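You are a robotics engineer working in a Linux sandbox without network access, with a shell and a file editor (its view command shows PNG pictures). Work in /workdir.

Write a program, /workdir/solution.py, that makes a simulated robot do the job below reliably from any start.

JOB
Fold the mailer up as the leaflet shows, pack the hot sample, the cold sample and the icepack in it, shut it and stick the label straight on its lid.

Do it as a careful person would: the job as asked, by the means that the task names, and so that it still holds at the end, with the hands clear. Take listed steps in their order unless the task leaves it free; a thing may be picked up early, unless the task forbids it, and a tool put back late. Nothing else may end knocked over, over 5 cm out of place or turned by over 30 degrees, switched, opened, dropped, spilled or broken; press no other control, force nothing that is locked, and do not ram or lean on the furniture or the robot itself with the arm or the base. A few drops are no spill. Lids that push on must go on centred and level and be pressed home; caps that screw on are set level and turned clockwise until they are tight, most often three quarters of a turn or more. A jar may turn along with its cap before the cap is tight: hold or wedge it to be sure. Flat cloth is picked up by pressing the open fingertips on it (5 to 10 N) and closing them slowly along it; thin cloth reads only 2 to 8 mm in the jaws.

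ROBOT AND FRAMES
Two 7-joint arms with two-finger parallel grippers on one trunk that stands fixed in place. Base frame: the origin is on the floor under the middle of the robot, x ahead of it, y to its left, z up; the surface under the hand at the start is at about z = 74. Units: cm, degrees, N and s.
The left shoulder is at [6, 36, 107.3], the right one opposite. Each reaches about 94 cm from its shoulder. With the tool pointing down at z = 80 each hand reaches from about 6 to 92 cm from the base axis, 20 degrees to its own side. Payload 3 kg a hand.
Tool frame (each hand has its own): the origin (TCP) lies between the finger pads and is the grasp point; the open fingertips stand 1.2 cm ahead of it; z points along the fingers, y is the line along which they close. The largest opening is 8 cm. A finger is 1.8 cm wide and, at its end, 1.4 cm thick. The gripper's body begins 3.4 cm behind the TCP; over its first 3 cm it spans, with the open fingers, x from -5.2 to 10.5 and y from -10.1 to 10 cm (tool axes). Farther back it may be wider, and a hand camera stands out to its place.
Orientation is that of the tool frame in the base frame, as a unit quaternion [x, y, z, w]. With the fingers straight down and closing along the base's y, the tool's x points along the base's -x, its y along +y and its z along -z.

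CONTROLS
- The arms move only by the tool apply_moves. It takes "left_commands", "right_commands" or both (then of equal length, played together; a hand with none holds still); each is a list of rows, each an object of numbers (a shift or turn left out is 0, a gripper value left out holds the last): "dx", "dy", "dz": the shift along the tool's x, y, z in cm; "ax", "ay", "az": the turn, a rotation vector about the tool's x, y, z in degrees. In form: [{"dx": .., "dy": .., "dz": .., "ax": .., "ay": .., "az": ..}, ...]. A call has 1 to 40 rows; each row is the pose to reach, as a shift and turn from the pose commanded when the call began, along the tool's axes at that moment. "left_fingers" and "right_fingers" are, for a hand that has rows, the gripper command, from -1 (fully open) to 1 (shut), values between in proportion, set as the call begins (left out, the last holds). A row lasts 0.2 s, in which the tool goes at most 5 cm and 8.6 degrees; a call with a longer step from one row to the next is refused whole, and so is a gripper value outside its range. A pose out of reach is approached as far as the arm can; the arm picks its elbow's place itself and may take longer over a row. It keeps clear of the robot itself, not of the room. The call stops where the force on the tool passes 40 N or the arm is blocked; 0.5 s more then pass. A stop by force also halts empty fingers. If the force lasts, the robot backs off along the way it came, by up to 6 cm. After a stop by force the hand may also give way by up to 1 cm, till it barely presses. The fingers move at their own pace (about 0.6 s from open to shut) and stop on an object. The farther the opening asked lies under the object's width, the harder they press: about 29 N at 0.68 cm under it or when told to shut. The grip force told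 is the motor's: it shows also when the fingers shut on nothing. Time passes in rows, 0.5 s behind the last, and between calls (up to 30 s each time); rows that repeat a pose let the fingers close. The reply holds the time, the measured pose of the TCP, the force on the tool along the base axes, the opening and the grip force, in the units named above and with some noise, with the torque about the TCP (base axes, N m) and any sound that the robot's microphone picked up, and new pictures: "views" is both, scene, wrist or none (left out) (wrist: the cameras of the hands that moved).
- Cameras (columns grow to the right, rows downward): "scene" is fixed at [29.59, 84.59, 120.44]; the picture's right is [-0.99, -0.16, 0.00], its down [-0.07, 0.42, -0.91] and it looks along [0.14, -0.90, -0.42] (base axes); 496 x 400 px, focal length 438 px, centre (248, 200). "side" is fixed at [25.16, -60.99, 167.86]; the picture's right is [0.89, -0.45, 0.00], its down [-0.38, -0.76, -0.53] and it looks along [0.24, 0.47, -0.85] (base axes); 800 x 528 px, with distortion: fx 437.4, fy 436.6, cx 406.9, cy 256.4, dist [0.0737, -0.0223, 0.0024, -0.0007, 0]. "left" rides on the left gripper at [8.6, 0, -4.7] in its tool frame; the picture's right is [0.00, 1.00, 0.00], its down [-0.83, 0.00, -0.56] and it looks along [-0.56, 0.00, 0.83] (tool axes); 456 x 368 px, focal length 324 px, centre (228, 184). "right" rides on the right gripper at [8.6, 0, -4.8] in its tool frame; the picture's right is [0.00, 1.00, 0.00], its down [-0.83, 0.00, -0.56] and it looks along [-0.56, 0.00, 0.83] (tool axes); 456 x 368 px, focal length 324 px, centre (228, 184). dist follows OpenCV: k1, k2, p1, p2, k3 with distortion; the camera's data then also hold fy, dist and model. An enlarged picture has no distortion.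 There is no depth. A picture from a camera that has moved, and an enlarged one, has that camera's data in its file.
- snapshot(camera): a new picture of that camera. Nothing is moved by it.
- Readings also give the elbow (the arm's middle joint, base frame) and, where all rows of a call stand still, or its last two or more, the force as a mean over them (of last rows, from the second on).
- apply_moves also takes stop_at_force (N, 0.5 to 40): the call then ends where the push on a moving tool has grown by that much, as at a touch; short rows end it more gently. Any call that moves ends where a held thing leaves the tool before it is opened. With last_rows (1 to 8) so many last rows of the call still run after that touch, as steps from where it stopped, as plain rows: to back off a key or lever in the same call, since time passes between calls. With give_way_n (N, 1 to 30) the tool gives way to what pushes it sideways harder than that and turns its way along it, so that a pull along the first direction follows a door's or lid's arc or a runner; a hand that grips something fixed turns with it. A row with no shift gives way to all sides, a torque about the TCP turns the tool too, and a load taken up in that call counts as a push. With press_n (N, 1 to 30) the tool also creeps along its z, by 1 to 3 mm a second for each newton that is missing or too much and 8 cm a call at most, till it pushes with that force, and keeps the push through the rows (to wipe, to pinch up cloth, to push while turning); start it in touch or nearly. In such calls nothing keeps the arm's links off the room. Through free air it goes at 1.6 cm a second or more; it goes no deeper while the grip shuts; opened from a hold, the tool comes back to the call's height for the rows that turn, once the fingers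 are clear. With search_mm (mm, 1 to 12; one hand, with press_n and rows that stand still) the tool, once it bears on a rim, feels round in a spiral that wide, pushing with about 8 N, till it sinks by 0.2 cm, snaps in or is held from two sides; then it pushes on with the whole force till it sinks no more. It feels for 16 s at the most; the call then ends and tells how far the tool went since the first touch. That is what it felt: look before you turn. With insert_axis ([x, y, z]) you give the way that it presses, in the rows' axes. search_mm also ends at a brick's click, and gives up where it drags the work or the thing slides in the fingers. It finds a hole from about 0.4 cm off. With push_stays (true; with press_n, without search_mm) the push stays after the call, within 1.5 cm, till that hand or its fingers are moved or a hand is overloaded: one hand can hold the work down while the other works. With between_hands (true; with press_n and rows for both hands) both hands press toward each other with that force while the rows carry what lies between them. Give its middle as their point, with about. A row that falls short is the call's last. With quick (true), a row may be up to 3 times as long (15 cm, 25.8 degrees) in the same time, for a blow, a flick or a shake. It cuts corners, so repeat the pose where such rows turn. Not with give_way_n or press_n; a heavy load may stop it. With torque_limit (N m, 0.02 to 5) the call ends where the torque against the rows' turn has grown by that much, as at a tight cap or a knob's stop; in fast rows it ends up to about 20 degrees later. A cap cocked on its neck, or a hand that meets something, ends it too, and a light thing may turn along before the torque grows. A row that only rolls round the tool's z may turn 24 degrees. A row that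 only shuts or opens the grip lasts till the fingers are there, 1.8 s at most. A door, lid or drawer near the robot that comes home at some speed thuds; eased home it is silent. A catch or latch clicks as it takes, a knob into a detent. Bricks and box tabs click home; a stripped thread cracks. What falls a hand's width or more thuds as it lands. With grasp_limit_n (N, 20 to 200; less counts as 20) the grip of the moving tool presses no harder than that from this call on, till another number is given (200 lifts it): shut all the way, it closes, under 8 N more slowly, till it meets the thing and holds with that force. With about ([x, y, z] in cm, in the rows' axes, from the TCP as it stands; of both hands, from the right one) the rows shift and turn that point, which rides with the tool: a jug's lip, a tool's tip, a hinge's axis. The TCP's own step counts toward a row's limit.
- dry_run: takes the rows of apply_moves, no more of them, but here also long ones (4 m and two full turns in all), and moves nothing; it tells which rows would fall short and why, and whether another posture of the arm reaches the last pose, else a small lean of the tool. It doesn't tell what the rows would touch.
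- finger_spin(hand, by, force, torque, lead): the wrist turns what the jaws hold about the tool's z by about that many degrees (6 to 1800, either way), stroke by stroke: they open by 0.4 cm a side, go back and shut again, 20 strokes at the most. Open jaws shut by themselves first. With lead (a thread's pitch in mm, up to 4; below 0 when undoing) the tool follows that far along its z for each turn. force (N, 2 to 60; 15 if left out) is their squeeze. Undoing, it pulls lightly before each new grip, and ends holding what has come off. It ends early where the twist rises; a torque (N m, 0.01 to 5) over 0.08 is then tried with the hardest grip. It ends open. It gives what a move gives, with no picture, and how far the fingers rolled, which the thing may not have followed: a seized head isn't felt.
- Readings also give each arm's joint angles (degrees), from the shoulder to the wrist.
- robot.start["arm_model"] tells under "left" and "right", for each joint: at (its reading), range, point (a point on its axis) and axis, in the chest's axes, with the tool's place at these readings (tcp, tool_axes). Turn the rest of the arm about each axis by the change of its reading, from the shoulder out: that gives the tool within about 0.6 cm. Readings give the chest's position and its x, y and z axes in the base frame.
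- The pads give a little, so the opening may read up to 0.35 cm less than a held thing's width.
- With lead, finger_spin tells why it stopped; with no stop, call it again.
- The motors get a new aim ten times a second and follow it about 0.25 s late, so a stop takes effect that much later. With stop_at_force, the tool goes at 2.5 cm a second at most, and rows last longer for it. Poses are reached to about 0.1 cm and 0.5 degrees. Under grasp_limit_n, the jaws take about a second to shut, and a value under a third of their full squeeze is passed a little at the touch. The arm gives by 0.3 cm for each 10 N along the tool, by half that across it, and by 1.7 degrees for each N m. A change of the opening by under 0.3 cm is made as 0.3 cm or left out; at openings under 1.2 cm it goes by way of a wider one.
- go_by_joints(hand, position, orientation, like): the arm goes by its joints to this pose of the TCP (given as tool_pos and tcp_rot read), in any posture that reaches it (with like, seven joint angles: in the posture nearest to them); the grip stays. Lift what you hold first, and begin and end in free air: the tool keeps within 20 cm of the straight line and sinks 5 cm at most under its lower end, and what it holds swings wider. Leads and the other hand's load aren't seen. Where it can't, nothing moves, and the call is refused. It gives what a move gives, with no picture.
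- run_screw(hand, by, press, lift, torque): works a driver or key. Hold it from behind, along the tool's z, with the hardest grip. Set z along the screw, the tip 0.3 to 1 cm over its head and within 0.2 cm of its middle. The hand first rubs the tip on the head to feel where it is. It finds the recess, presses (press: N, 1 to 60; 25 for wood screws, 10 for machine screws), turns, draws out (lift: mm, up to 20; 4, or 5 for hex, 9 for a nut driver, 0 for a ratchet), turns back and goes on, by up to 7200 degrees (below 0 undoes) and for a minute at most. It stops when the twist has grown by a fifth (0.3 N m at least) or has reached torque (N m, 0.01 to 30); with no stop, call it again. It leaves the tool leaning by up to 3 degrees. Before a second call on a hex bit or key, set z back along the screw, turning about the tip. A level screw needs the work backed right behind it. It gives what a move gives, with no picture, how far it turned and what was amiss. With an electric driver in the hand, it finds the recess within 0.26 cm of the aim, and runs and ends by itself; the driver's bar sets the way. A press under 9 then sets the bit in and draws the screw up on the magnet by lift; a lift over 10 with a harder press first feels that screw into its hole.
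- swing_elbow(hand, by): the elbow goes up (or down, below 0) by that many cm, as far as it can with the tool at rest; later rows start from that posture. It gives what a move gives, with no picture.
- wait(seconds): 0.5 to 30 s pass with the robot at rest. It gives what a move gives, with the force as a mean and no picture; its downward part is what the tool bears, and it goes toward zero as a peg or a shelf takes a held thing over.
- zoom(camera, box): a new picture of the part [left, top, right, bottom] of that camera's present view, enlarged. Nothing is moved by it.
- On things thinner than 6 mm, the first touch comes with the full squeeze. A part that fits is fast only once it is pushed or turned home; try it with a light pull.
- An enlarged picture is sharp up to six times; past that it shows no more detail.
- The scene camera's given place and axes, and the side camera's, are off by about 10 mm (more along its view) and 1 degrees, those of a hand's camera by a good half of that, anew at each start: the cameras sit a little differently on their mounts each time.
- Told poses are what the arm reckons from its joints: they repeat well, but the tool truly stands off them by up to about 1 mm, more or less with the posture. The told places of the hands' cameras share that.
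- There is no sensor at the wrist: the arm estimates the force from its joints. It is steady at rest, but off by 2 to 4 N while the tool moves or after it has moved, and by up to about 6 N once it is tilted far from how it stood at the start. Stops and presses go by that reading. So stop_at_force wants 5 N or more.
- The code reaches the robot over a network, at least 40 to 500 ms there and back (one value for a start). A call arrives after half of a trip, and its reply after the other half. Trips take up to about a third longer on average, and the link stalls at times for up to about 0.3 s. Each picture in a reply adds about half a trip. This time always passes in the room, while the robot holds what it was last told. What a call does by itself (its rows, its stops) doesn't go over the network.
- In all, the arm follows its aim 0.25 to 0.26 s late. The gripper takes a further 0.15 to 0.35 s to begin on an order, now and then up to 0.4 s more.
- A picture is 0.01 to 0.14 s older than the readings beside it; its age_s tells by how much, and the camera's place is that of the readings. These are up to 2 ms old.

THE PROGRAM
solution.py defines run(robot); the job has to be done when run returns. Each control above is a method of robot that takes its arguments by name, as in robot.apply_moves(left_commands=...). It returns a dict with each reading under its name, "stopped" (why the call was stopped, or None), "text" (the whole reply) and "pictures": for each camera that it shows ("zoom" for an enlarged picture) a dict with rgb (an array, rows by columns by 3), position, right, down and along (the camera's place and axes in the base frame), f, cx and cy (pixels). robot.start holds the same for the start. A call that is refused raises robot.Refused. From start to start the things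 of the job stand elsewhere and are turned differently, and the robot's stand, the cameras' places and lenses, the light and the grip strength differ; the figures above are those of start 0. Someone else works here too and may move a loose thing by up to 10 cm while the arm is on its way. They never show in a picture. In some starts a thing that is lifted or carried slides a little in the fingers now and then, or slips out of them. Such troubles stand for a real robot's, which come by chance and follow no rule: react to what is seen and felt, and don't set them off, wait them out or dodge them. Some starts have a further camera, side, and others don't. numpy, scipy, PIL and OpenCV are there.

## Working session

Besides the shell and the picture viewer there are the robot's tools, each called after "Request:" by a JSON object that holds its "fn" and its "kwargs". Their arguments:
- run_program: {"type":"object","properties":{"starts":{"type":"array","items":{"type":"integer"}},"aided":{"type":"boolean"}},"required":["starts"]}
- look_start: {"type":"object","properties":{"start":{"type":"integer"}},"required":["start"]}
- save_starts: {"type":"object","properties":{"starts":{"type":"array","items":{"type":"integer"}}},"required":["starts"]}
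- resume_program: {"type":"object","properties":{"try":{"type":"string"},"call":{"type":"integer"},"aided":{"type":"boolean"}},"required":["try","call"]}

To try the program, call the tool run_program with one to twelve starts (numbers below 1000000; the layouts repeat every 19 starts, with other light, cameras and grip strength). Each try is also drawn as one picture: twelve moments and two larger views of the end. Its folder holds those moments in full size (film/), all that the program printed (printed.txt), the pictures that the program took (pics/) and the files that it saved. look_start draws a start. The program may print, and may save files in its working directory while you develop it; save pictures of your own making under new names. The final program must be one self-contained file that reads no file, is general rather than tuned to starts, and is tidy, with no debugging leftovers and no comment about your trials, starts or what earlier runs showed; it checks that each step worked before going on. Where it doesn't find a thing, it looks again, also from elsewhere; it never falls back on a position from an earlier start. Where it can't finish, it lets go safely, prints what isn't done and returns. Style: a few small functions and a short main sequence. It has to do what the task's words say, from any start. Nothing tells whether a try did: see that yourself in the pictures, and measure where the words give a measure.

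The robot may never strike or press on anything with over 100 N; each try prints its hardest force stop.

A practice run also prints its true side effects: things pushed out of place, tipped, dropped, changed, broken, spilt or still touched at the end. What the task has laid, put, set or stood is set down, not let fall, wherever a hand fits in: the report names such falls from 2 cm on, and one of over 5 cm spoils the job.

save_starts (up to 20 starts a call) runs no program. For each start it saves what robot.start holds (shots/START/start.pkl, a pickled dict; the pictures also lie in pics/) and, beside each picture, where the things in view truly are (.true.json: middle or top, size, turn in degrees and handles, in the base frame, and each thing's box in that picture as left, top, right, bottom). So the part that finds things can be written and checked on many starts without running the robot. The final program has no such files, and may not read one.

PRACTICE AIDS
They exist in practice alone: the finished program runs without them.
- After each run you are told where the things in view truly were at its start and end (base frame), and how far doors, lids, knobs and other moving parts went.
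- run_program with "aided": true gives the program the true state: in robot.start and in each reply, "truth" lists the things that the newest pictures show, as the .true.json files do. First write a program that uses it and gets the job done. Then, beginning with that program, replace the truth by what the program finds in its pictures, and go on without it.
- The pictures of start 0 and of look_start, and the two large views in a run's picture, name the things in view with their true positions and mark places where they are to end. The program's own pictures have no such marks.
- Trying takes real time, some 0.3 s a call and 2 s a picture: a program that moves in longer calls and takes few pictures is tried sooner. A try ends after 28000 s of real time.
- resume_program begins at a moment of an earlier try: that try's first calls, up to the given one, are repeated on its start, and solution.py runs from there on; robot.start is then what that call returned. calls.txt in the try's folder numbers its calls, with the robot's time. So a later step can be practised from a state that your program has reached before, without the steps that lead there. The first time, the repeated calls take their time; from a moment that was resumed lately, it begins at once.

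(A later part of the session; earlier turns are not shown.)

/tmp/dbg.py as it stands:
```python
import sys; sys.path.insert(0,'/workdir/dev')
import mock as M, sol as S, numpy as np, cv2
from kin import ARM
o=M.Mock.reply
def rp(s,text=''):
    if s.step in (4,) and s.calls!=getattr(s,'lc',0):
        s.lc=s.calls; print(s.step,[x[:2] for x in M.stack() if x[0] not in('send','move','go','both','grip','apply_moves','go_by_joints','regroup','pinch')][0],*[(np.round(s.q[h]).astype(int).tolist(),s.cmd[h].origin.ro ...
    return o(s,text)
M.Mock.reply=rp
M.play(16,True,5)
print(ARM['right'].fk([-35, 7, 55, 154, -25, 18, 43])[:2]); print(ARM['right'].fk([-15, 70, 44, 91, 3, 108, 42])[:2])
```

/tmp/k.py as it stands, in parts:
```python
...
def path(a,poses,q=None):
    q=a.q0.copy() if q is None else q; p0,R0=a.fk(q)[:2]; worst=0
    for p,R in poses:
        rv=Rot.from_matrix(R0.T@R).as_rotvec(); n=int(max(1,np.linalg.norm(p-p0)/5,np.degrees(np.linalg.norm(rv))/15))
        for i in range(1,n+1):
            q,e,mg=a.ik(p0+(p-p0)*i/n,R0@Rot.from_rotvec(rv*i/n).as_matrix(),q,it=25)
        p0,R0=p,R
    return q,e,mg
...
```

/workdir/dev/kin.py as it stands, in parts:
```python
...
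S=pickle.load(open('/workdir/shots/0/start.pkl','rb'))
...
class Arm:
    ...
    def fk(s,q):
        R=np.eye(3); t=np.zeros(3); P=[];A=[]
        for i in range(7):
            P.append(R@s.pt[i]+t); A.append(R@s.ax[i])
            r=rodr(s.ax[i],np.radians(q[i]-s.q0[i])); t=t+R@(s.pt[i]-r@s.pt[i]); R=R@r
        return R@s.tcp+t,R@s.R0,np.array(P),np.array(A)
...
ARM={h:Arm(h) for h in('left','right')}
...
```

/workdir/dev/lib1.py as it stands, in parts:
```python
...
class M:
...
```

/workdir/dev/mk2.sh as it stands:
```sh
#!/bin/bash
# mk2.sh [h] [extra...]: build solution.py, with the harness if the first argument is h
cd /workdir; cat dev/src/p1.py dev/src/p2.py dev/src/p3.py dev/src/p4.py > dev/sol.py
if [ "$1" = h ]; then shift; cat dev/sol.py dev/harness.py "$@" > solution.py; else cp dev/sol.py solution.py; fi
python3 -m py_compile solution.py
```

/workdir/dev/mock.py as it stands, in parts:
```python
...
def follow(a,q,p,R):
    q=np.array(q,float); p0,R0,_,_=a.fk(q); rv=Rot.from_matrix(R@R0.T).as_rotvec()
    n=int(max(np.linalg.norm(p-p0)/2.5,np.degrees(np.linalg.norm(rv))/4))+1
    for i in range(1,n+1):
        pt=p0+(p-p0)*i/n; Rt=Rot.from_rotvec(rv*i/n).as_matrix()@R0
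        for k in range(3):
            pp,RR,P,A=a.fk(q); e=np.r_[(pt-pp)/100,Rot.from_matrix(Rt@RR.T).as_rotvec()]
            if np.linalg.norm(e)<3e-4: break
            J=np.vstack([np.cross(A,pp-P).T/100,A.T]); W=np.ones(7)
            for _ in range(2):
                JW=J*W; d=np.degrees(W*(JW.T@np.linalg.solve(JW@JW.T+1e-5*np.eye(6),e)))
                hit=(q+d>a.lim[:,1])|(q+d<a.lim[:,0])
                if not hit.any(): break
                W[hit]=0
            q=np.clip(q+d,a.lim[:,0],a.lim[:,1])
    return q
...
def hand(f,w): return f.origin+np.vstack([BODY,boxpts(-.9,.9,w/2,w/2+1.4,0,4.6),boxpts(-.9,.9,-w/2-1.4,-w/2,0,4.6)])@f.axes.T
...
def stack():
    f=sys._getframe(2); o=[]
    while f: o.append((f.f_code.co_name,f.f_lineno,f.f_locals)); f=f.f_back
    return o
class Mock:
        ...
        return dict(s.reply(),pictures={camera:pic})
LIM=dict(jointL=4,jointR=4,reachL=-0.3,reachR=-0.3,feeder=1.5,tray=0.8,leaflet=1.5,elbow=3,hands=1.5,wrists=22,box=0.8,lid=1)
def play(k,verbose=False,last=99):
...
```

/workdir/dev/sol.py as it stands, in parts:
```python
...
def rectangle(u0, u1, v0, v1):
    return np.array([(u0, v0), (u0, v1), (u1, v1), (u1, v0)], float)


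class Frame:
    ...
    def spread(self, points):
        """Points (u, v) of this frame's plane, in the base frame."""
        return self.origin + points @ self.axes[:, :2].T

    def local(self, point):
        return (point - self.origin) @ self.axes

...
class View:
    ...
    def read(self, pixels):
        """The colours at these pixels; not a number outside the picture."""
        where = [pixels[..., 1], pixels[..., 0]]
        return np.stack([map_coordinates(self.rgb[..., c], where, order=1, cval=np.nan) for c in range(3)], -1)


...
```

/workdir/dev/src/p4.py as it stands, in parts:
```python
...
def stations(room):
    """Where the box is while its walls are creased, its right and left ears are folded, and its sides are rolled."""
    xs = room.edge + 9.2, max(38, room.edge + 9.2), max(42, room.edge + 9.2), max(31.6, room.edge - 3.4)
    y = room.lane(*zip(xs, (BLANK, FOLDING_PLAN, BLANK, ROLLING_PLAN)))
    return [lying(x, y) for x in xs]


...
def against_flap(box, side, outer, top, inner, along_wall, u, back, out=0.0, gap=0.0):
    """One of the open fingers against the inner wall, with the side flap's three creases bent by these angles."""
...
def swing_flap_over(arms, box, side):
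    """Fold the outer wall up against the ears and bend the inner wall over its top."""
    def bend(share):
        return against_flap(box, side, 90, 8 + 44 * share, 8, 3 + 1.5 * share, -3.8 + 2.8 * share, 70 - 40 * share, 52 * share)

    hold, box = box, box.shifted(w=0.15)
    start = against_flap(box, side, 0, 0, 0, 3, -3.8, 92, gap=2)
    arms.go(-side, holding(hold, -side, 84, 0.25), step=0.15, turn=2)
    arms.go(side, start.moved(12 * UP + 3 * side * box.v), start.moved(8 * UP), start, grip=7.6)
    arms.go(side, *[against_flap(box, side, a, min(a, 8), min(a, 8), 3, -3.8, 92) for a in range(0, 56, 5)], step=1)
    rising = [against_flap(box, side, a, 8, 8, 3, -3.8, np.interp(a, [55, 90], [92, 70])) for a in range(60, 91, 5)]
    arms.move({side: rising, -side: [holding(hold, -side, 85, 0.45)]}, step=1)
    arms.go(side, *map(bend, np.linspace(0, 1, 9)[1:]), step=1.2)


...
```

```bash
cd /workdir; python3 - <<'EOF'
import re
p='dev/mock.py'; s=open(p).read()
s=s.replace("JW=J*W; d=np.degrees(W*(JW.T@np.linalg.solve(JW@JW.T+1e-5*np.eye(6),e)))","JW=J*W; d=np.degrees(W*(JW.T@np.linalg.solve(JW@JW.T+(1e-4 if W.all() else 3e-3)*np.eye(6),e))); d*=min(1,6/(abs(d).max()+1e-9))")
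s=s.replace("for k in range(3):\n            pp,RR,P,A=a.fk(q); e=","for k in range(5):\n            pp,RR,P,A=a.fk(q); e=")
open(p,'w').write(s)
EOF
python3 /tmp/dbg.py; python3 - <<'EOF'
import sys; sys.path.insert(0,'/workdir/dev')
from kin import *
a=ARM['left']
for q4 in (150,160,165,170,174):
    p,R,P,A=a.fk([20,-20,0,q4,0,40,20]); print(q4,np.linalg.norm(P[5]-P[1]).round(1),np.linalg.norm(P[4]-P[1]).round(1),P[1].round(1),(p-P[5]).round(1))
EOF
```

```text
4 ('lay_on_back', 700) ([22, -25, -4, 163, -2, 43, 20], [39.0, 25.0, 96.0], [0.0, 0.0, -1.0])
4 ('lay_on_back', 702) ([22, -25, -4, 163, -2, 43, 20], [39.0, 25.0, 96.0], [0.0, 0.0, -1.0])
4 ('lay_on_back', 703) ([22, -25, -4, 163, -2, 43, 20], [39.0, 25.0, 96.0], [0.0, 0.0, -1.0])
4 ('swing_flap_over', 735) ([22, -25, -4, 163, -2, 43, 20], [39.0, 25.0, 96.0], [0.0, 0.0, -1.0])
4 ('swing_flap_over', 736) ([47, -10, -34, 173, -34, 12, 46], [34.0, 25.0, 85.0], [0.1, 0.0, -1.0])
4 ('swing_flap_over', 737) ([61, 4, -38, 156, 2, 16, 21], [45.0, 21.0, 85.0], [0.1, 0.0, -1.0])
4 ('swing_flap_over', 739) ([55, 19, -30, 131, 21, 51, 9], [48.0, 15.0, 85.0], [-0.3, 0.0, -1.0])
4 ('swing_flap_over', 740) ([38, 31, -21, 126, 67, 76, 18], [44.0, 9.0, 81.0], [-0.5, -0.7, -0.5])
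4 ('squeeze_flap_in', 746) ([37, 36, -20, 119, 59, 85, 17], [44.0, 8.0, 81.0], [-0.7, -0.6, -0.5])
4 ('squeeze_flap_in', 749) ([36, 39, -18, 114, 55, 91, 15], [43.0, 8.0, 81.0], [-0.8, -0.5, -0.4])
4 ('squeeze_flap_in', 749) ([35, 44, -17, 107, 49, 99, 14], [42.0, 8.0, 81.0], [-0.9, -0.4, -0.3])
4 ('squeeze_flap_in', 749) ([34, 50, -15, 99, 43, 108, 12], [42.0, 8.0, 81.0], [-0.9, -0.2, -0.2])
4 ('squeeze_flap_in', 749) ([34, 55, -13, 91, 37, 116, 11], [41.0, 9.0, 81.0], [-1.0, -0.1, -0.1])
4 ('squeeze_flap_in', 749) ([32, 58, -11, 88, 36, 121, 11], [41.0, 9.0, 81.0], [-1.0, -0.1, -0.1])
4 ('squeeze_flap_in', 749) ([32, 58, -12, 88, 36, 121, 10], [41.0, 9.0, 81.0], [-1.0, -0.1, -0.1])
4 ('lock_flap', 758) ([32, 58, -12, 88, 35, 121, 10], [41.0, 10.0, 81.0], [-1.0, -0.1, -0.1])
4 ('lock_flap', 762) ([32, 58, -12, 88, 35, 121, 10], [41.0, 10.0, 81.0], [-1.0, -0.1, -0.1])
4 ('lock_flap', 766) ([34, 60, -11, 83, 29, 124, 9], [41.0, 10.0, 81.0], [-1.0, 0.1, -0.1])
4 ('lock_flap', 766) ([35, 61, -10, 81, 25, 126, 7], [41.0, 10.0, 81.0], [-1.0, 0.2, -0.1])
4 ('lock_flap', 766) ([36, 62, -10, 79, 22, 127, 6], [41.0, 9.0, 81.0], [-1.0, 0.2, -0.1])
4 ('lock_flap', 768) ([35, 61, -11, 82, 27, 125, 8], [41.0, 10.0, 81.0], [-1.0, 0.1, -0.1])
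4 ('lock_flap', 769) ([36, 50, -16, 90, 30, 106, 9], [46.0, 10.0, 81.0], [-0.9, 0.0, -0.4])
16: edge 23/22.75 y=0.0 ybox=0.0 t=156 calls=65 flapgap 1.8 shovegap 4.6>5.4 | 1 wrists 18.6 raise_walls:600; 2 hands 0.3 fold_back_ear:652; 2 wrists 15.0 fold_front_ear:664; 3 wrists 18.2 park:636; 4 jointL 0.6 swing_flap_over:736 q4; 4 reachL -1.6 swing_flap_over:736; 4 wrists 18.6 lock_flap:766 [7, 52, 76, 114, 156]
(array([ 45. , -18.8,  85.8]), array([[-1. , -0. ,  0.1],
       [-0. ,  1. ,  0. ],
       [-0.1,  0. , -1. ]]))
(array([41.4, -9.8, 81.1]), array([[-0.1,  0.1, -1. ],
       [ 0. ,  1. ,  0.1],
       [ 1. ,  0. , -0.1]]))
150 34.7 34.7 [  6.   36.  107.3] [ 11.5  -4.2 -18.9]
160 29.2 29.2 [  6.   36.  107.3] [  8.3  -3.  -20.7]
165 26.4 26.4 [  6.   36.  107.3] [  6.5  -2.4 -21.4]
170 23.5 23.5 [  6.   36.  107.3] [  4.8  -1.7 -21.9]
174 21.3 21.3 [  6.   36.  107.3] [  3.3  -1.2 -22.2]
```

```bash
cd /workdir; python3 - <<'EOF'
p='dev/src/p4.py'; s=open(p).read()
s=s.replace("start = against_flap(box, side, 0, 0, 0, 3, -3.8, 92, gap=2)","start = against_flap(box, side, 0, 0, 0, 3, -3.8, 82, gap=2)")
s=s.replace("min(a, 8), 3, -3.8, 92) for a in range(0, 56, 5)]","min(a, 8), 3, -3.8, 82) for a in range(0, 56, 5)]")
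s=s.replace("np.interp(a, [55, 90], [92, 70])","np.interp(a, [55, 90], [82, 70])")
s=s.replace("max(31.6, room.edge - 3.4)","min(35, room.edge + 8.6)")
open(p,'w').write(s)
p='dev/mock.py'; s=open(p).read()
s=s.replace("hands=1.5,wrists=22","hands=0.2,wrists=14.5")
open(p,'w').write(s)
EOF
dev/mk2.sh h; export OMP_NUM_THREADS=1; (python3 dev/mock.py 16 0 1 2 3 4 5 6 7 8 > /tmp/m1.txt 2>&1 &  python3 dev/mock.py 9 10 11 12 13 14 15 17 18 > /tmp/m2.txt 2>&1; wait); cat /tmp/m1.txt /tmp/m2.txt
```

```text
16: edge 23/22.75 y=0.0 ybox=0.0 t=406 calls=185 flapgap 2.0 shovegap 4.6>5.4 | 4 jointL 3.2 swing_flap_over:736 q4; 5 jointR 3.2 swing_flap_over:736 q4; 7 jointR 0.1 crease_tuck:861 q6; 7 reachR -9.9 crease_tuck:861; 7 wrists 10.1 crease_tuck:860; 8 elbow -0.7 pack:820; 9 elbow -0.8 pack:820; 10 elbow -0.8 pack:820; 11 elbow -0.8 crease_wings:891 
0: edge 23/22.75 y=-4.0 ybox=-0.5 t=426 calls=185 flapgap -0.2 shovegap 0.3>0.9 | 2 jointR 1.3 fold_front_ear:664 q4; 5 jointR 1.1 swing_flap_over:736 q4; 7 jointR 0.1 crease_tuck:861 q6; 7 reachR -11.9 crease_tuck:861; 7 wrists 8.3 crease_tuck:860; 8 elbow -1.7 pack:820; 9 elbow -1.7 pack:820; 10 elbow -1.7 pack:820; 10 jointL 0.0 pack:836 q4; 10 reachL -2.2 pack:830; 11 elbow -1.7 crease_wings:891; 13 elbow -1.5 peel_label:990; 14 jointR 0.0 stick_label:1008 q6; 14 reachR -9.6 stick_label:1020; 15 jointR 0.0 press_label:1034 q7; 15 reachR -13.5 press_label:1036 
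1: edge 33/32.75 y=-6.0 ybox=-3.5 t=415 calls=185 flapgap -0.9 shovegap 3.9>-0.7 | 1 feeder 0.3 shove:540; 2 feeder 1.0 fold_back_ear:652; 7 jointR 0.0 crease_tuck:860 q2; 7 reachR -12.8 crease_tuck:861; 7 wrists 7.6 crease_tuck:860; 8 jointR 4.0 pack:820 q1; 9 jointR 4.0 pack:820 q1; 10 jointR 4.0 pack:820 q1; 11 jointR 4.0 crease_wings:891 q1 
2: edge 23/22.75 y=-3.0 ybox=-0.0 t=423 calls=185 flapgap 0.3 shovegap 6.5>3.4 | 2 jointR 2.3 fold_front_ear:664 q4; 2 reachR -0.3 fold_front_ear:664; 5 jointR 1.6 swing_flap_over:736 q4; 7 jointR 0.1 crease_tuck:861 q6; 7 reachR -9.9 crease_tuck:861; 7 wrists 10.2 crease_tuck:860; 8 elbow -0.7 pack:820; 9 elbow -0.7 pack:820; 10 elbow -0.7 pack:820; 10 jointL 0.1 pack:831 q4; 10 reachL -3.0 pack:830; 11 elbow -0.7 crease_wings:891; 13 elbow -2.7 peel_label:991; 13 jointR 0.0 peel_label:991 q6; 13 reachR -0.6 peel_label:990; 14 jointR 0.0 stick_label:1018 q5; 14 reachR -10.4 stick_label:1020; 15 jointR 0.0 press_label:1034 q7; 15 reachR -12.8 press_label:1036 
3: edge 33/32.75 y=4.0 ybox=0.0 t=420 calls=185 flapgap 0.1 shovegap 2.6>0.7 | 1 feeder 0.2 shove:540; 7 jointR 0.1 crease_tuck:861 q6; 7 reachR -9.9 crease_tuck:861; 7 wrists 10.1 crease_tuck:860; 8 elbow -0.7 pack:820; 9 elbow -0.7 pack:820; 10 elbow -0.7 pack:820; 11 elbow -0.7 crease_wings:891 
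4: edge 23/22.75 y=6.0 ybox=-0.0 t=425 calls=185 flapgap 3.1 shovegap 0.3>1.2 | 1 jointL 0.0 pinch_front_wall:570 q4; 1 reachL -1.3 pinch_front_wall:570; 4 jointL 0.4 swing_flap_over:736 q4; 7 jointR 0.1 crease_tuck:861 q6; 7 reachR -9.9 crease_tuck:861; 7 wrists 10.1 crease_tuck:860; 8 elbow -0.7 pack:820; 9 elbow -0.7 pack:820; 10 elbow -0.7 pack:820; 11 elbow -0.7 crease_wings:891 
5: edge 33/32.75 y=-3.0 ybox=0.0 t=411 calls=185 flapgap 0.2 shovegap 1.4>0.5 | 7 jointR 0.1 crease_tuck:861 q6; 7 reachR -9.9 crease_tuck:861; 7 wrists 10.3 crease_tuck:860; 8 elbow -0.7 pack:820; 9 elbow -0.7 pack:820; 10 elbow -0.7 pack:820; 11 elbow -0.7 crease_wings:891 
6: edge 33/32.75 y=0.0 ybox=-0.0 t=412 calls=185 flapgap 5.4 shovegap 7.5>5.4 | 7 jointR 0.1 crease_tuck:861 q6; 7 reachR -9.9 crease_tuck:861; 7 wrists 10.2 crease_tuck:860; 8 elbow -0.7 pack:820; 9 elbow -0.8 pack:820; 10 elbow -0.8 pack:820; 11 elbow -0.8 crease_wings:891; 13 jointR 0.1 peel_label:986 q5; 13 reachR -0.6 peel_label:986; 15 elbow -4.3 press_label:1036 
7: edge 28/27.75 y=0.0 ybox=0.0 t=428 calls=185 flapgap 4.8 shovegap 2.3>3.2 | 7 jointR 0.1 crease_tuck:861 q6; 7 reachR -9.9 crease_tuck:861; 7 wrists 10.2 crease_tuck:860; 8 elbow -0.7 pack:820; 9 elbow -0.7 pack:820; 10 elbow -0.7 pack:820; 11 elbow -0.7 crease_wings:891 
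8: edge 23/22.75 y=5.0 ybox=0.0 t=419 calls=185 flapgap 3.7 shovegap 6.5>6.7 | 1 jointL 0.1 pinch_front_wall:570 q4; 1 reachL -1.4 pinch_front_wall:570; 4 jointL 0.8 swing_flap_over:736 q4; 7 jointR 0.1 crease_tuck:861 q6; 7 reachR -9.9 crease_tuck:861; 7 wrists 10.1 crease_tuck:860; 8 elbow -0.7 pack:820; 9 elbow -0.7 pack:820; 10 elbow -0.7 pack:820; 11 elbow -0.7 crease_wings:891; 13 jointR 0.0 peel_label:986 q5 
9: edge 23/22.75 y=4.0 ybox=-0.0 t=423 calls=185 flapgap 3.3 shovegap 3.8>3.9 | 1 jointL 0.2 pinch_front_wall:570 q4; 1 reachL -1.1 pinch_front_wall:570; 4 jointL 1.1 swing_flap_over:736 q4; 7 jointR 0.1 crease_tuck:861 q6; 7 reachR -9.9 crease_tuck:861; 7 wrists 10.1 crease_tuck:860; 8 elbow -0.7 pack:820; 9 elbow -0.7 pack:820; 10 elbow -0.7 pack:820; 11 elbow -0.7 crease_wings:891; 13 jointR 0.0 peel_label:990 q5; 13 reachR -0.4 peel_label:986 
10: edge 23/22.75 y=6.0 ybox=0.0 t=427 calls=185 flapgap -0.0 shovegap 4.4>1.0 | 1 jointL 0.4 pinch_front_wall:570 q4; 1 reachL -2.0 pinch_front_wall:570; 4 jointL 0.4 swing_flap_over:736 q4; 7 jointR 0.1 crease_tuck:861 q6; 7 reachR -9.9 crease_tuck:861; 7 wrists 10.1 crease_tuck:860; 8 elbow -0.7 pack:820; 9 elbow -0.7 pack:820; 10 elbow -0.7 pack:820; 11 elbow -0.7 crease_wings:891; 13 jointR 0.2 peel_label:991 q5 
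11: edge 33/32.75 y=0.0 ybox=0.0 t=422 calls=185 flapgap 10.7 shovegap 2.6>4.0 | 7 jointR 0.1 crease_tuck:861 q6; 7 reachR -9.9 crease_tuck:861; 7 wrists 10.2 crease_tuck:860; 8 elbow -0.7 pack:820; 9 elbow -0.7 pack:820; 10 elbow -0.7 pack:820; 11 elbow -0.7 crease_wings:891 
12: edge 33/32.75 y=-6.0 ybox=-4.0 t=424 calls=185 flapgap -0.0 shovegap 5.5>1.3 | 7 jointR 0.0 crease_tuck:860 q2; 7 reachR -13.0 crease_tuck:861; 7 wrists 7.3 crease_tuck:860; 13 elbow -4.6 peel_label:990; 14 elbow 2.0 stick_label:1008; 14 jointR 0.0 stick_label:1008 q1; 14 reachR -6.0 stick_label:1008 
13: edge 33/32.75 y=-2.5 ybox=-3.0 t=424 calls=185 flapgap 0.3 shovegap 3.0>1.8 | 1 tray 0.3 shove:540; 7 jointR 0.0 crease_tuck:860 q2; 7 reachR -12.5 crease_tuck:861; 7 wrists 7.8 crease_tuck:860; 8 jointR 0.8 pack:820 q1; 9 jointR 0.8 pack:820 q1; 10 jointR 0.8 pack:820 q1; 11 jointR 0.8 crease_wings:891 q1; 13 jointR 0.0 peel_label:986 q5; 13 reachR -0.6 peel_label:986 
14: edge 23/22.75 y=-4.5 ybox=-6.0 t=426 calls=185 flapgap -1.3 shovegap 0.7>1.4 | 2 jointR 0.8 fold_front_ear:664 q4; 5 jointR 0.9 swing_flap_over:736 q4; 7 jointR 0.1 crease_tuck:860 q7; 7 reachR -15.9 crease_tuck:860; 13 jointR 0.1 peel_label:991 q5; 13 reachR -1.3 peel_label:986; 15 elbow -2.9 press_label:1036 
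15: edge 28/27.75 y=6.0 ybox=0.0 t=427 calls=185 flapgap 1.6 shovegap 5.6>5.5 | 1 feeder -0.1 shove:539; 1 jointL 2.3 pinch_front_wall:570 q4; 1 reachL -1.0 pinch_front_wall:570; 7 jointR 0.1 crease_tuck:861 q6; 7 reachR -9.9 crease_tuck:861; 7 wrists 10.1 crease_tuck:860; 8 elbow -0.7 pack:820; 9 elbow -0.7 pack:820; 10 elbow -0.7 pack:820; 11 elbow -0.7 crease_wings:891 
17: edge 33/32.75 y=0.0 ybox=-2.0 t=425 calls=185 flapgap -1.3 shovegap 3.2>1.1 | 7 elbow 2.4 crease_tuck:863; 7 jointR 0.0 crease_tuck:860 q2; 7 reachR -11.5 crease_tuck:861; 7 wrists 8.8 crease_tuck:860; 8 elbow -2.3 pack:820; 9 elbow -2.3 pack:820; 10 elbow -2.3 pack:820; 11 elbow -2.3 crease_wings:891; 13 elbow -1.1 peel_label:990; 13 jointR 0.5 peel_label:990 q5; 13 reachR -0.7 peel_label:986 
18: edge 33/32.75 y=0.0 ybox=-0.0 t=409 calls=185 flapgap 6.5 shovegap 6.2>6.0 | 7 jointR 0.1 crease_tuck:861 q6; 7 reachR -9.9 crease_tuck:861; 7 wrists 10.2 crease_tuck:860; 8 elbow -0.7 pack:820; 9 elbow -0.7 pack:820; 10 elbow -0.7 pack:820; 11 elbow -0.7 crease_wings:891 
```

```bash
cd /workdir; cat > /tmp/tr.py <<'EOF'
import sys; sys.path.insert(0,'/workdir/dev')
import mock as M, sol as S, numpy as np
from kin import ARM
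k,a,b=map(int,sys.argv[1:4]); hands=sys.argv[4:] or ['left','right']
o=M.Mock.reply; last={}
def rp(s,text=''):
    if a<=s.step<=b:
        for h in hands:
            q=np.round(s.q[h]).astype(int).tolist()
            if last.get(h)!=q:
                last[h]=q; K=ARM[h].fk(s.q[h]); print(s.step,'%s:%d'%[x[:2] for x in M.stack() if x[0] not in('send','move','go','both','grip','apply_moves','go_by_joints','regroup','pinch')][0],h[0],q,'tcp',s.cmd[h].origin.round(0),'z',s.cmd[h].w.round(1),'wrist',K[2][5].round(0),'elbow',K[2][3].round(0),'err %.1f'%np.linalg.norm(K[0]-s.cmd[h].origin))
    return o(s,text)
M.Mock.reply=rp
M.play(k,True,b+1)
EOF
python3 /tmp/tr.py 16 6 8; grep -l "crease_tuck" dev/e*.py; cat dev/e65.py dev/e66.py dev/e67.py| cut -c1-200; grep -E "^(pinch|turned|back|off|stood|reset)" runs/08[2-4]_start16/printed.txt | cut -c1-250
```

```text
6 stand_up:796 l [-6, 45, 26, 110, 38, 93, -62] tcp [41.  7. 86.] z [-0.9 -0.5 -0.1] wrist [56. 21. 96.] elbow [ 34.  35. 124.] err 0.0
6 stand_up:796 r [13, 34, 4, 101, 14, 108, 14] tcp [ 46. -18.  91.] z [-0.9 -0.  -0.4] wrist [ 61. -20. 108.] elbow [ 30. -30. 129.] err 0.0
6 stand_up:797 r [20, -24, -6, 155, -3, 49, 16] tcp [ 43. -27. 100.] z [ 0.  0. -1.] wrist [ 35. -29. 121.] elbow [  1. -39. 140.] err 0.0
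6 stand_up:799 l [-9, 31, 50, 141, 93, 1, -150] tcp [40.  7. 79.] z [ 0.  -0.5 -0.9] wrist [ 35.  10. 101.] elbow [ 27.  33. 132.] err 0.0
7 crease_tuck:857 l [-9, 31, 50, 141, 89, 2, -145] tcp [40.  7. 79.] z [ 0.  -0.5 -0.9] wrist [ 35.  11. 100.] elbow [ 27.  33. 132.] err 0.0
7 crease_tuck:857 r [39, -13, -14, 135, 7, 54, -49] tcp [ 49. -14. 107.] z [ 0.   0.2 -1. ] wrist [ 41. -21. 127.] elbow [  8. -37. 140.] err 0.0
7 crease_tuck:858 r [46, 8, -12, 129, 28, 37, -78] tcp [52. -3. 96.] z [ 0.   0.3 -1. ] wrist [ 43. -11. 115.] elbow [ 16. -28. 138.] err 0.0
7 crease_tuck:860 r [118, 98, -74, 133, 0, -33, 15] tcp [56. -3. 90.] z [ 0.9  0.3 -0.2] wrist [37. -8. 94.] elbow [ -1.  -5. 101.] err 8.8
7 crease_tuck:861 r [57, 18, -29, 138, -30, -14, -32] tcp [56. -3. 93.] z [ 0.5  0.3 -0.8] wrist [ 42. -16. 105.] elbow [ 18. -24. 135.] err 0.0
7 crease_tuck:862 r [91, 7, -60, 145, -26, -8, -35] tcp [52. -3. 99.] z [ 0.5  0.3 -0.8] wrist [ 38. -16. 110.] elbow [ 13. -28. 138.] err 0.0
7 crease_tuck:863 r [75, -36, -64, 143, -28, 55, -28] tcp [ 49. -27. 102.] z [ 0.   0.2 -1. ] wrist [ 42. -35. 122.] elbow [  9. -53. 135.] err 0.0
7 crease_tuck:864 l [-21, -14, 47, 160, 20, 32, -22] tcp [41. 22. 90.] z [ 0. -0. -1.] wrist [ 32.  23. 111.] elbow [  6.  30. 139.] err 0.0
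8 pack:820 r [63, -57, -39, 161, -30, 60, -16] tcp [ 36. -22. 106.] z [ 0.1  0.2 -1. ] wrist [ 28. -32. 125.] elbow [  0. -59. 130.] err 0.0
8 search:506 l [-37, 7, 41, 115, -2, 89, 6] tcp [ 52.  33. 104.] z [-0.5 -0.  -0.9] wrist [ 54.  34. 126.] elbow [ 17.  38. 138.] err 0.0
8 pack:826 l [-27, 22, 32, 135, -24, 29, 36] tcp [56. 30. 83.] z [ 0. -0. -1.] wrist [ 48.  33. 104.] elbow [ 24.  40. 134.] err 0.0
8 pack:830 l [-23, 28, 26, 133, -30, 24, 41] tcp [56. 30. 79.] z [ 0. -0. -1.] wrist [ 49.  34. 100.] elbow [ 27.  41. 132.] err 0.0
8 pack:831 l [-20, 32, 23, 132, -33, 22, 43] tcp [56. 30. 76.] z [ 0. -0. -1.] wrist [49. 34. 97.] elbow [ 29.  41. 130.] err 0.0
8 pack:836 l [-36, 1, 49, 160, -2, 20, 15] tcp [43. 27. 85.] z [ 0. -0. -1.] wrist [ 35.  29. 105.] elbow [ 14.  34. 139.] err 0.0
8 put_in:812 l [22, 32, 19, 128, -29, 12, 65] tcp [46. -5. 79.] z [ 0.1 -0.2 -1. ] wrist [40.  7. 98.] elbow [ 27.  25. 130.] err 0.0
8 put_in:813 l [24, 34, 17, 127, -30, 10, 66] tcp [46. -5. 78.] z [ 0.1 -0.2 -1. ] wrist [40.  7. 96.] elbow [ 27.  24. 129.] err 0.0
8 put_in:814 l [-99, 11, 107, 163, -5, 13, 12] tcp [44. 26. 87.] z [ 0.1 -0.2 -1. ] wrist [ 33.  32. 106.] elbow [ 13.  41. 139.] err 0.0
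16: edge 23/22.75 y=0.0 ybox=-0.0 t=253 calls=114 flapgap 2.0 shovegap 4.6>5.4 | 4 jointL 3.2 swing_flap_over:736 q4; 5 jointR 3.2 swing_flap_over:736 q4; 7 jointR 0.1 crease_tuck:861 q6; 7 reachR -9.9 crease_tuck:861; 7 wrists 10.1 crease_tuck:860; 8 elbow -0.7 pack:820 [7, 52, 76, 114, 156, 204, 213, 232, 253]
dev/e67.py
HIDE={'Lfe','Lbe','Low','Lwt','Liw','Rbe','Rfe','Row','Rwt','Riw','F'}; JOINTS=True
def things(b):
    T={}
    for c in ('side','scene'):
        for t in b.r.snapshot(camera=c)['truth']: T[t['name']]=t
    return T
def main(b):
    g=M(*b.S['g']); m=M((46,0),0)
    p,R=b.cmd['right']; mv(b,-1,[(p+10*Z-8*g.v,R)]); ok(b)
    reset(b,-1,(m.p(-3,-27,26),tool(m,-1)))
    stand_up(b,g,1,m)
    mv(b,1,[(m.p(-5,22,16),tool(m,1,30))]); T=things(b); m=truthM({'truth':T.values()}); print(m.o,m.ang)
    for n,v in (('hot sample',-5.1),('cold sample',0),('icepack',5.1)): pack(b,m,T[n],v)
    mv(b,1,[(m.p(-3,27,26),tool(m,1))]); T=things(b); m=truthM({'truth':T.values()}); print(m.o,m.ang,[(n,m.loc(T[n]['centre']),T[n]['yaw']) for n in ('hot sample','cold sample','icepack')])
    b.S['m']=(m.o[:2],m.ang); b.note()
    f=Flap(m,-1,0); mv(b,-1,[(m.p(5.9,-12,32),f.R)]); crease(b,m,{-1:f},70)
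    mv(b,-1,[f.vee(80,4.9),f.vee(70,4.9,4)],views='wrist'); P(b,m,-1,'tuck done'); show(b,'tuck',('side','scene'))
HIDE={'Lfe','Lbe','Low','Lwt','Liw','Rbe','Rfe','Row','Rwt','Riw','F'}; JOINTS=True
def things(b):
    T={}
    for c in ('side','scene'):
        for t in b.r.snapshot(camera=c)['truth']: T[t['name']]=t
    return T
def main(b):
    m=M((46,0),0)
    T=things(b); m=truthM({'truth':T.values()}); print(m.o,m.ang)
    for n,v in (('hot sample',-5.1),('cold sample',0),('icepack',5.1)): pack(b,m,T[n],v)
    mv(b,1,[(m.p(-3,27,26),tool(m,1))]); T=things(b); m=truthM({'truth':T.values()}); print(m.o,m.ang,[(n,m.loc(T[n]['centre']),T[n]['yaw']) for n in ('hot sample','cold sample','icepack')])
    b.S['m']=(m.o[:2],m.ang); b.note()
    f=Flap(m,-1,0); mv(b,-1,[(m.p(5.9,-12,32),f.R)]); crease(b,m,{-1:f},70)
    mv(b,-1,[f.vee(80,4.9),f.vee(70,4.9,4)],views='wrist'); P(b,m,-1,'tuck done'); show(b,'tuck',('side','scene'))
HIDE={'Lfe','Lbe','Low','Liw','Rbe','Rfe','Row','Riw','F'}; JOINTS=True
def things(b):
    T={}
    for c in ('side','scene'):
        for t in b.r.snapshot(camera=c)['truth']: T[t['name']]=t
    return T
def main(b):
    m=M((46,0),0)
    b.go(left=[holding(m,1,90,0.3)],right=[(m.p(3,-14,33),tool(m,-1,70,10))]); ok(b)
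    crease_tuck(b,m,-1)
    mv(b,-1,[(m.p(3,-27,28),tool(m,-1,60,10))]); let_go(b,1)
    mv(b,1,[(m.p(-5,22,16),tool(m,1,30))]); T=things(b); m=truthM({'truth':T.values()}); print(m.o,m.ang,T['mailer lid']['now'],T['mailer tuck flap']['now'])
    for n,v in (('hot sample',-5.1),('cold sample',0),('icepack',5.1)): pack(b,m,T[n],v)
    mv(b,1,[(m.p(-1,25,14),tool(m,1))]); T=things(b); m=truthM({'truth':T.values()}); print(m.o,m.ang,[(n,m.loc(T[n]['centre']),T[n]['yaw']) for n in ('hot sample','cold sample','icepack')])
    b.S['m']=(m.o[:2],m.ang); b.S['al']=90-T['mailer lid']['now']; b.note()
    crease_wings(b,m,b.S['al'])
    show(b,'wings',('side','scene'))
runs/082_start16/printed.txt:reset [19, -24, -6, 154, -3, 49, 16] [1.3, -38.5, 139.5]
runs/082_start16/printed.txt:stood tip [-5.83  6.01  4.  ] F [-1.2  1.7  5.8] Fo [-0.9  1.  -1. ] 0.28 (array([ 0.2, -0.1,  0.2]), -90.0, 1) B=89.0  [33, 20, 8, 142, 99, 20, -146]
runs/083_start16/printed.txt:pinch tip [ 5.93  0.2  21.03] F [-1.3  0.1 -0.2] Fo [-0.3  0.7 -0.5] 0.26 (array([0. , 0. , 0.2]), -90.0, 0) B=89.4  [42, 11, -6, 123, 14, 40, -64]
runs/083_start16/printed.txt:turned tip [ 3.06  0.21 19.04] F [-1.7 -3.1 -3.5] Fo [-0.8  0.3  0.3] 0.26 (array([3.9, 0. , 0.4]), -90.0, 2) B=91.2 lid=13.4 tuck=51.8  [84, 11, -36, 140, -129, 44, 74]
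runs/084_start16/printed.txt:pinch tip [ 5.88 -2.69 21.13] F [-1.6 -0.4 -0.7] Fo [-0.8  1.4 13.6] 0.28 (array([ 0.2, -0.1,  0.2]), -90.0, 0) B=89.5 Lwt=82.8 lid=1.5  [42, 8, -9, 129, 28, 36, -78]
runs/084_start16/printed.txt:turned tip [11.05 -2.62 15.6 ] F [ 0.1 -2.3  1. ] Fo [-0.4  1.2 11.3] 0.28 (array([ 0.2, -0.1,  0.1]), -90.0, 0) B=87.6 Lwt=82.8 lid=-40.9 tuck=118.8  [7, 22, 30, 136, -158, 56, 75]
runs/084_start16/printed.txt:back tip [10.66 -2.63 18.54] F [-0.2  0.8  0.7] Fo [-1.5  2.8 12.5] 0.28 (array([ 0.2, -0.1,  0.1]), -90.0, 0) B=89.9 Lwt=82.8 lid=-34.6 tuck=70.6  [11, 18, 13, 124, -102, 0, 29]
runs/084_start16/printed.txt:off tip [ 6.55 -2.64 23.62] F [-1.7 -0.6 -2.3] Fo [ 1.2  2.4 11.1] 5.02 (array([ 0.2, -0.1,  0.2]), -90.0, 0) B=89.3 Lwt=82.9 lid=-19.8 tuck=60.7  [12, 5, 15, 136, -78, -1, 8]
runs/084_start16/printed.txt:reset [22, 26, -23, 125, 68, 76, 53] [26.29, 31.3, 132.5]
runs/084_start16/printed.txt:reset [22, 26, -23, 125, 68, 76, 53] [26.29, -31.51, 132.51]
runs/084_start16/printed.txt:pinch tip [ 5.91 12.21 12.34] F [0.2 2.  0.1] Fo [-2.5  1.3 -2. ] 0.28 (array([ 2.5,  0. , -1.5]), -90.0, 0) Lwt=82.9 Rwt=82.8  [27, 26, -18, 124, 75, 70, 57]
runs/084_start16/printed.txt:pinch tip [  5.92 -12.25  12.32] F [-2.5  1.3 -2. ] Fo [0.2 2.  0.1] 0.26 (array([ 2.5,  0. , -1.5]), -90.0, 0) Lwt=82.9 Rwt=82.8  [27, 26, -18, 124, 75, 70, 57]
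runs/084_start16/printed.txt:turned tip [ 3.23 10.7  12.31] F [1.5 1.9 2. ] Fo [ 0.6 -1.7 -2.8] 0.28 (array([ 2.5,  0. , -1.5]), -90.0, 0) Lwing=61.4 Lwt=82.9 lid=-19.7 Rwing=62.0 Rwt=82.8  [47, 14, -13, 133, 140, 8, 54]
runs/084_start16/printed.txt:turned tip [  3.19 -10.62  12.34] F [ 0.6 -1.7 -2.8] Fo [1.5 1.9 2. ] 0.28 (array([ 2.5,  0. , -1.5]), -90.0, 0) Lwing=61.4 Lwt=82.9 lid=-19.7 Rwing=62.0 Rwt=82.8  [47, 14, -13, 133, 140, 7, 54]
```

```bash
cd /workdir; cat > /tmp/fp.py <<'EOF'
import sys; sys.path.insert(0,'/workdir/dev')
import mock as M, sol as S, numpy as np, cv2, pickle
from kin import ARM
m=M.play(11,True); st=S.stations(m.job.room)
ref={1:st[0],2:st[1],3:st[2],4:st[3],5:st[3],6:m.job.box,7:m.job.box,8:m.job.box,11:m.job.box,12:m.job.box,14:m.job.box,15:m.job.box}
K=4; tiles=[]
for step,b in ref.items():
    im=np.full((75*K,100*K,3),255,np.uint8); px=lambda u,v:(int((50-v)*K),int((45-u)*K))
    for g in range(-50,51,10): cv2.line(im,px(-30,g),px(45,g),(220,220,220)); cv2.line(im,px(g,-50),px(g,50),(220,220,220))
    for zmax,col in((83,(0,180,255)),(77,(0,0,220))):
        for s,h,f,w,_ in m.trace:
            if s==step:
                P=M.hand(f,w); P=b.local(P[P[:,2]<zmax])
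                for p in P: cv2.circle(im,px(*p[:2]),1,col,-1)
    cv2.polylines(im,[np.int32([px(*p) for p in (S.BLANK if step<4 else S.rectangle(-6,6,-10.4,10.4))])],True,(200,0,0))
    cv2.putText(im,str(step),(5,20),0,0.6,(0,0,0)); tiles.append(im)
cv2.imwrite('/tmp/fp.png',np.vstack([np.hstack(tiles[i:i+4]) for i in(0,4,8)]))
tiles=[]
for k in range(19):
    m=M.Mock(k); im=np.full((70*3,125*3,3),255,np.uint8); px=lambda P:np.int32(np.c_[(62-P[:,1])*3,(85-P[:,0])*3])
    for g in range(-60,91,10): cv2.line(im,(0,(85-g)*3),(999,(85-g)*3),(225,225,225)); cv2.line(im,((62-g)*3,0),((62-g)*3,999),(225,225,225) if g else (150,150,150))
    cv2.line(im,(0,(85-m.edge)*3),(999,(85-m.edge)*3),(0,0,0))
    for f,P,c in [(m.blank,S.BLANK,(200,0,0)),(m.tray,S.rectangle(-7.5,7.5,-12,12),(0,150,0)),(m.feeder,S.rectangle(-5.9,5.9,-6,6),(0,0,0)),(m.label,S.rectangle(-5,5,-3,3),(0,0,200))]+[(f,S.rectangle(-4.1,4.1,-2.1,2.1),(0,0,200)) for f in m.items.values()]: cv2.polylines(im,[px(f.spread(P))],True,c)
    cv2.putText(im,str(k),(5,20),0,0.6,(0,0,0)); tiles.append(im)
tiles.append(im*0); cv2.imwrite('/tmp/lay.png',np.vstack([np.hstack(tiles[i:i+4]) for i in range(0,20,4)]))
EOF
python3 /tmp/fp.py
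```

```text
11: edge 33/32.75 y=0.0 ybox=0.0 t=422 calls=185 flapgap 10.7 shovegap 2.6>4.0 | 7 jointR 0.1 crease_tuck:861 q6; 7 reachR -9.9 crease_tuck:861; 7 wrists 10.2 crease_tuck:860; 8 elbow -0.7 pack:820; 9 elbow -0.7 pack:820; 10 elbow -0.7 pack:820; 11 elbow -0.7 crease_wings:891 [7, 59, 82, 119, 160, 209, 217, 237, 262, 285, 308, 336, 366, 386, 404, 422]
```

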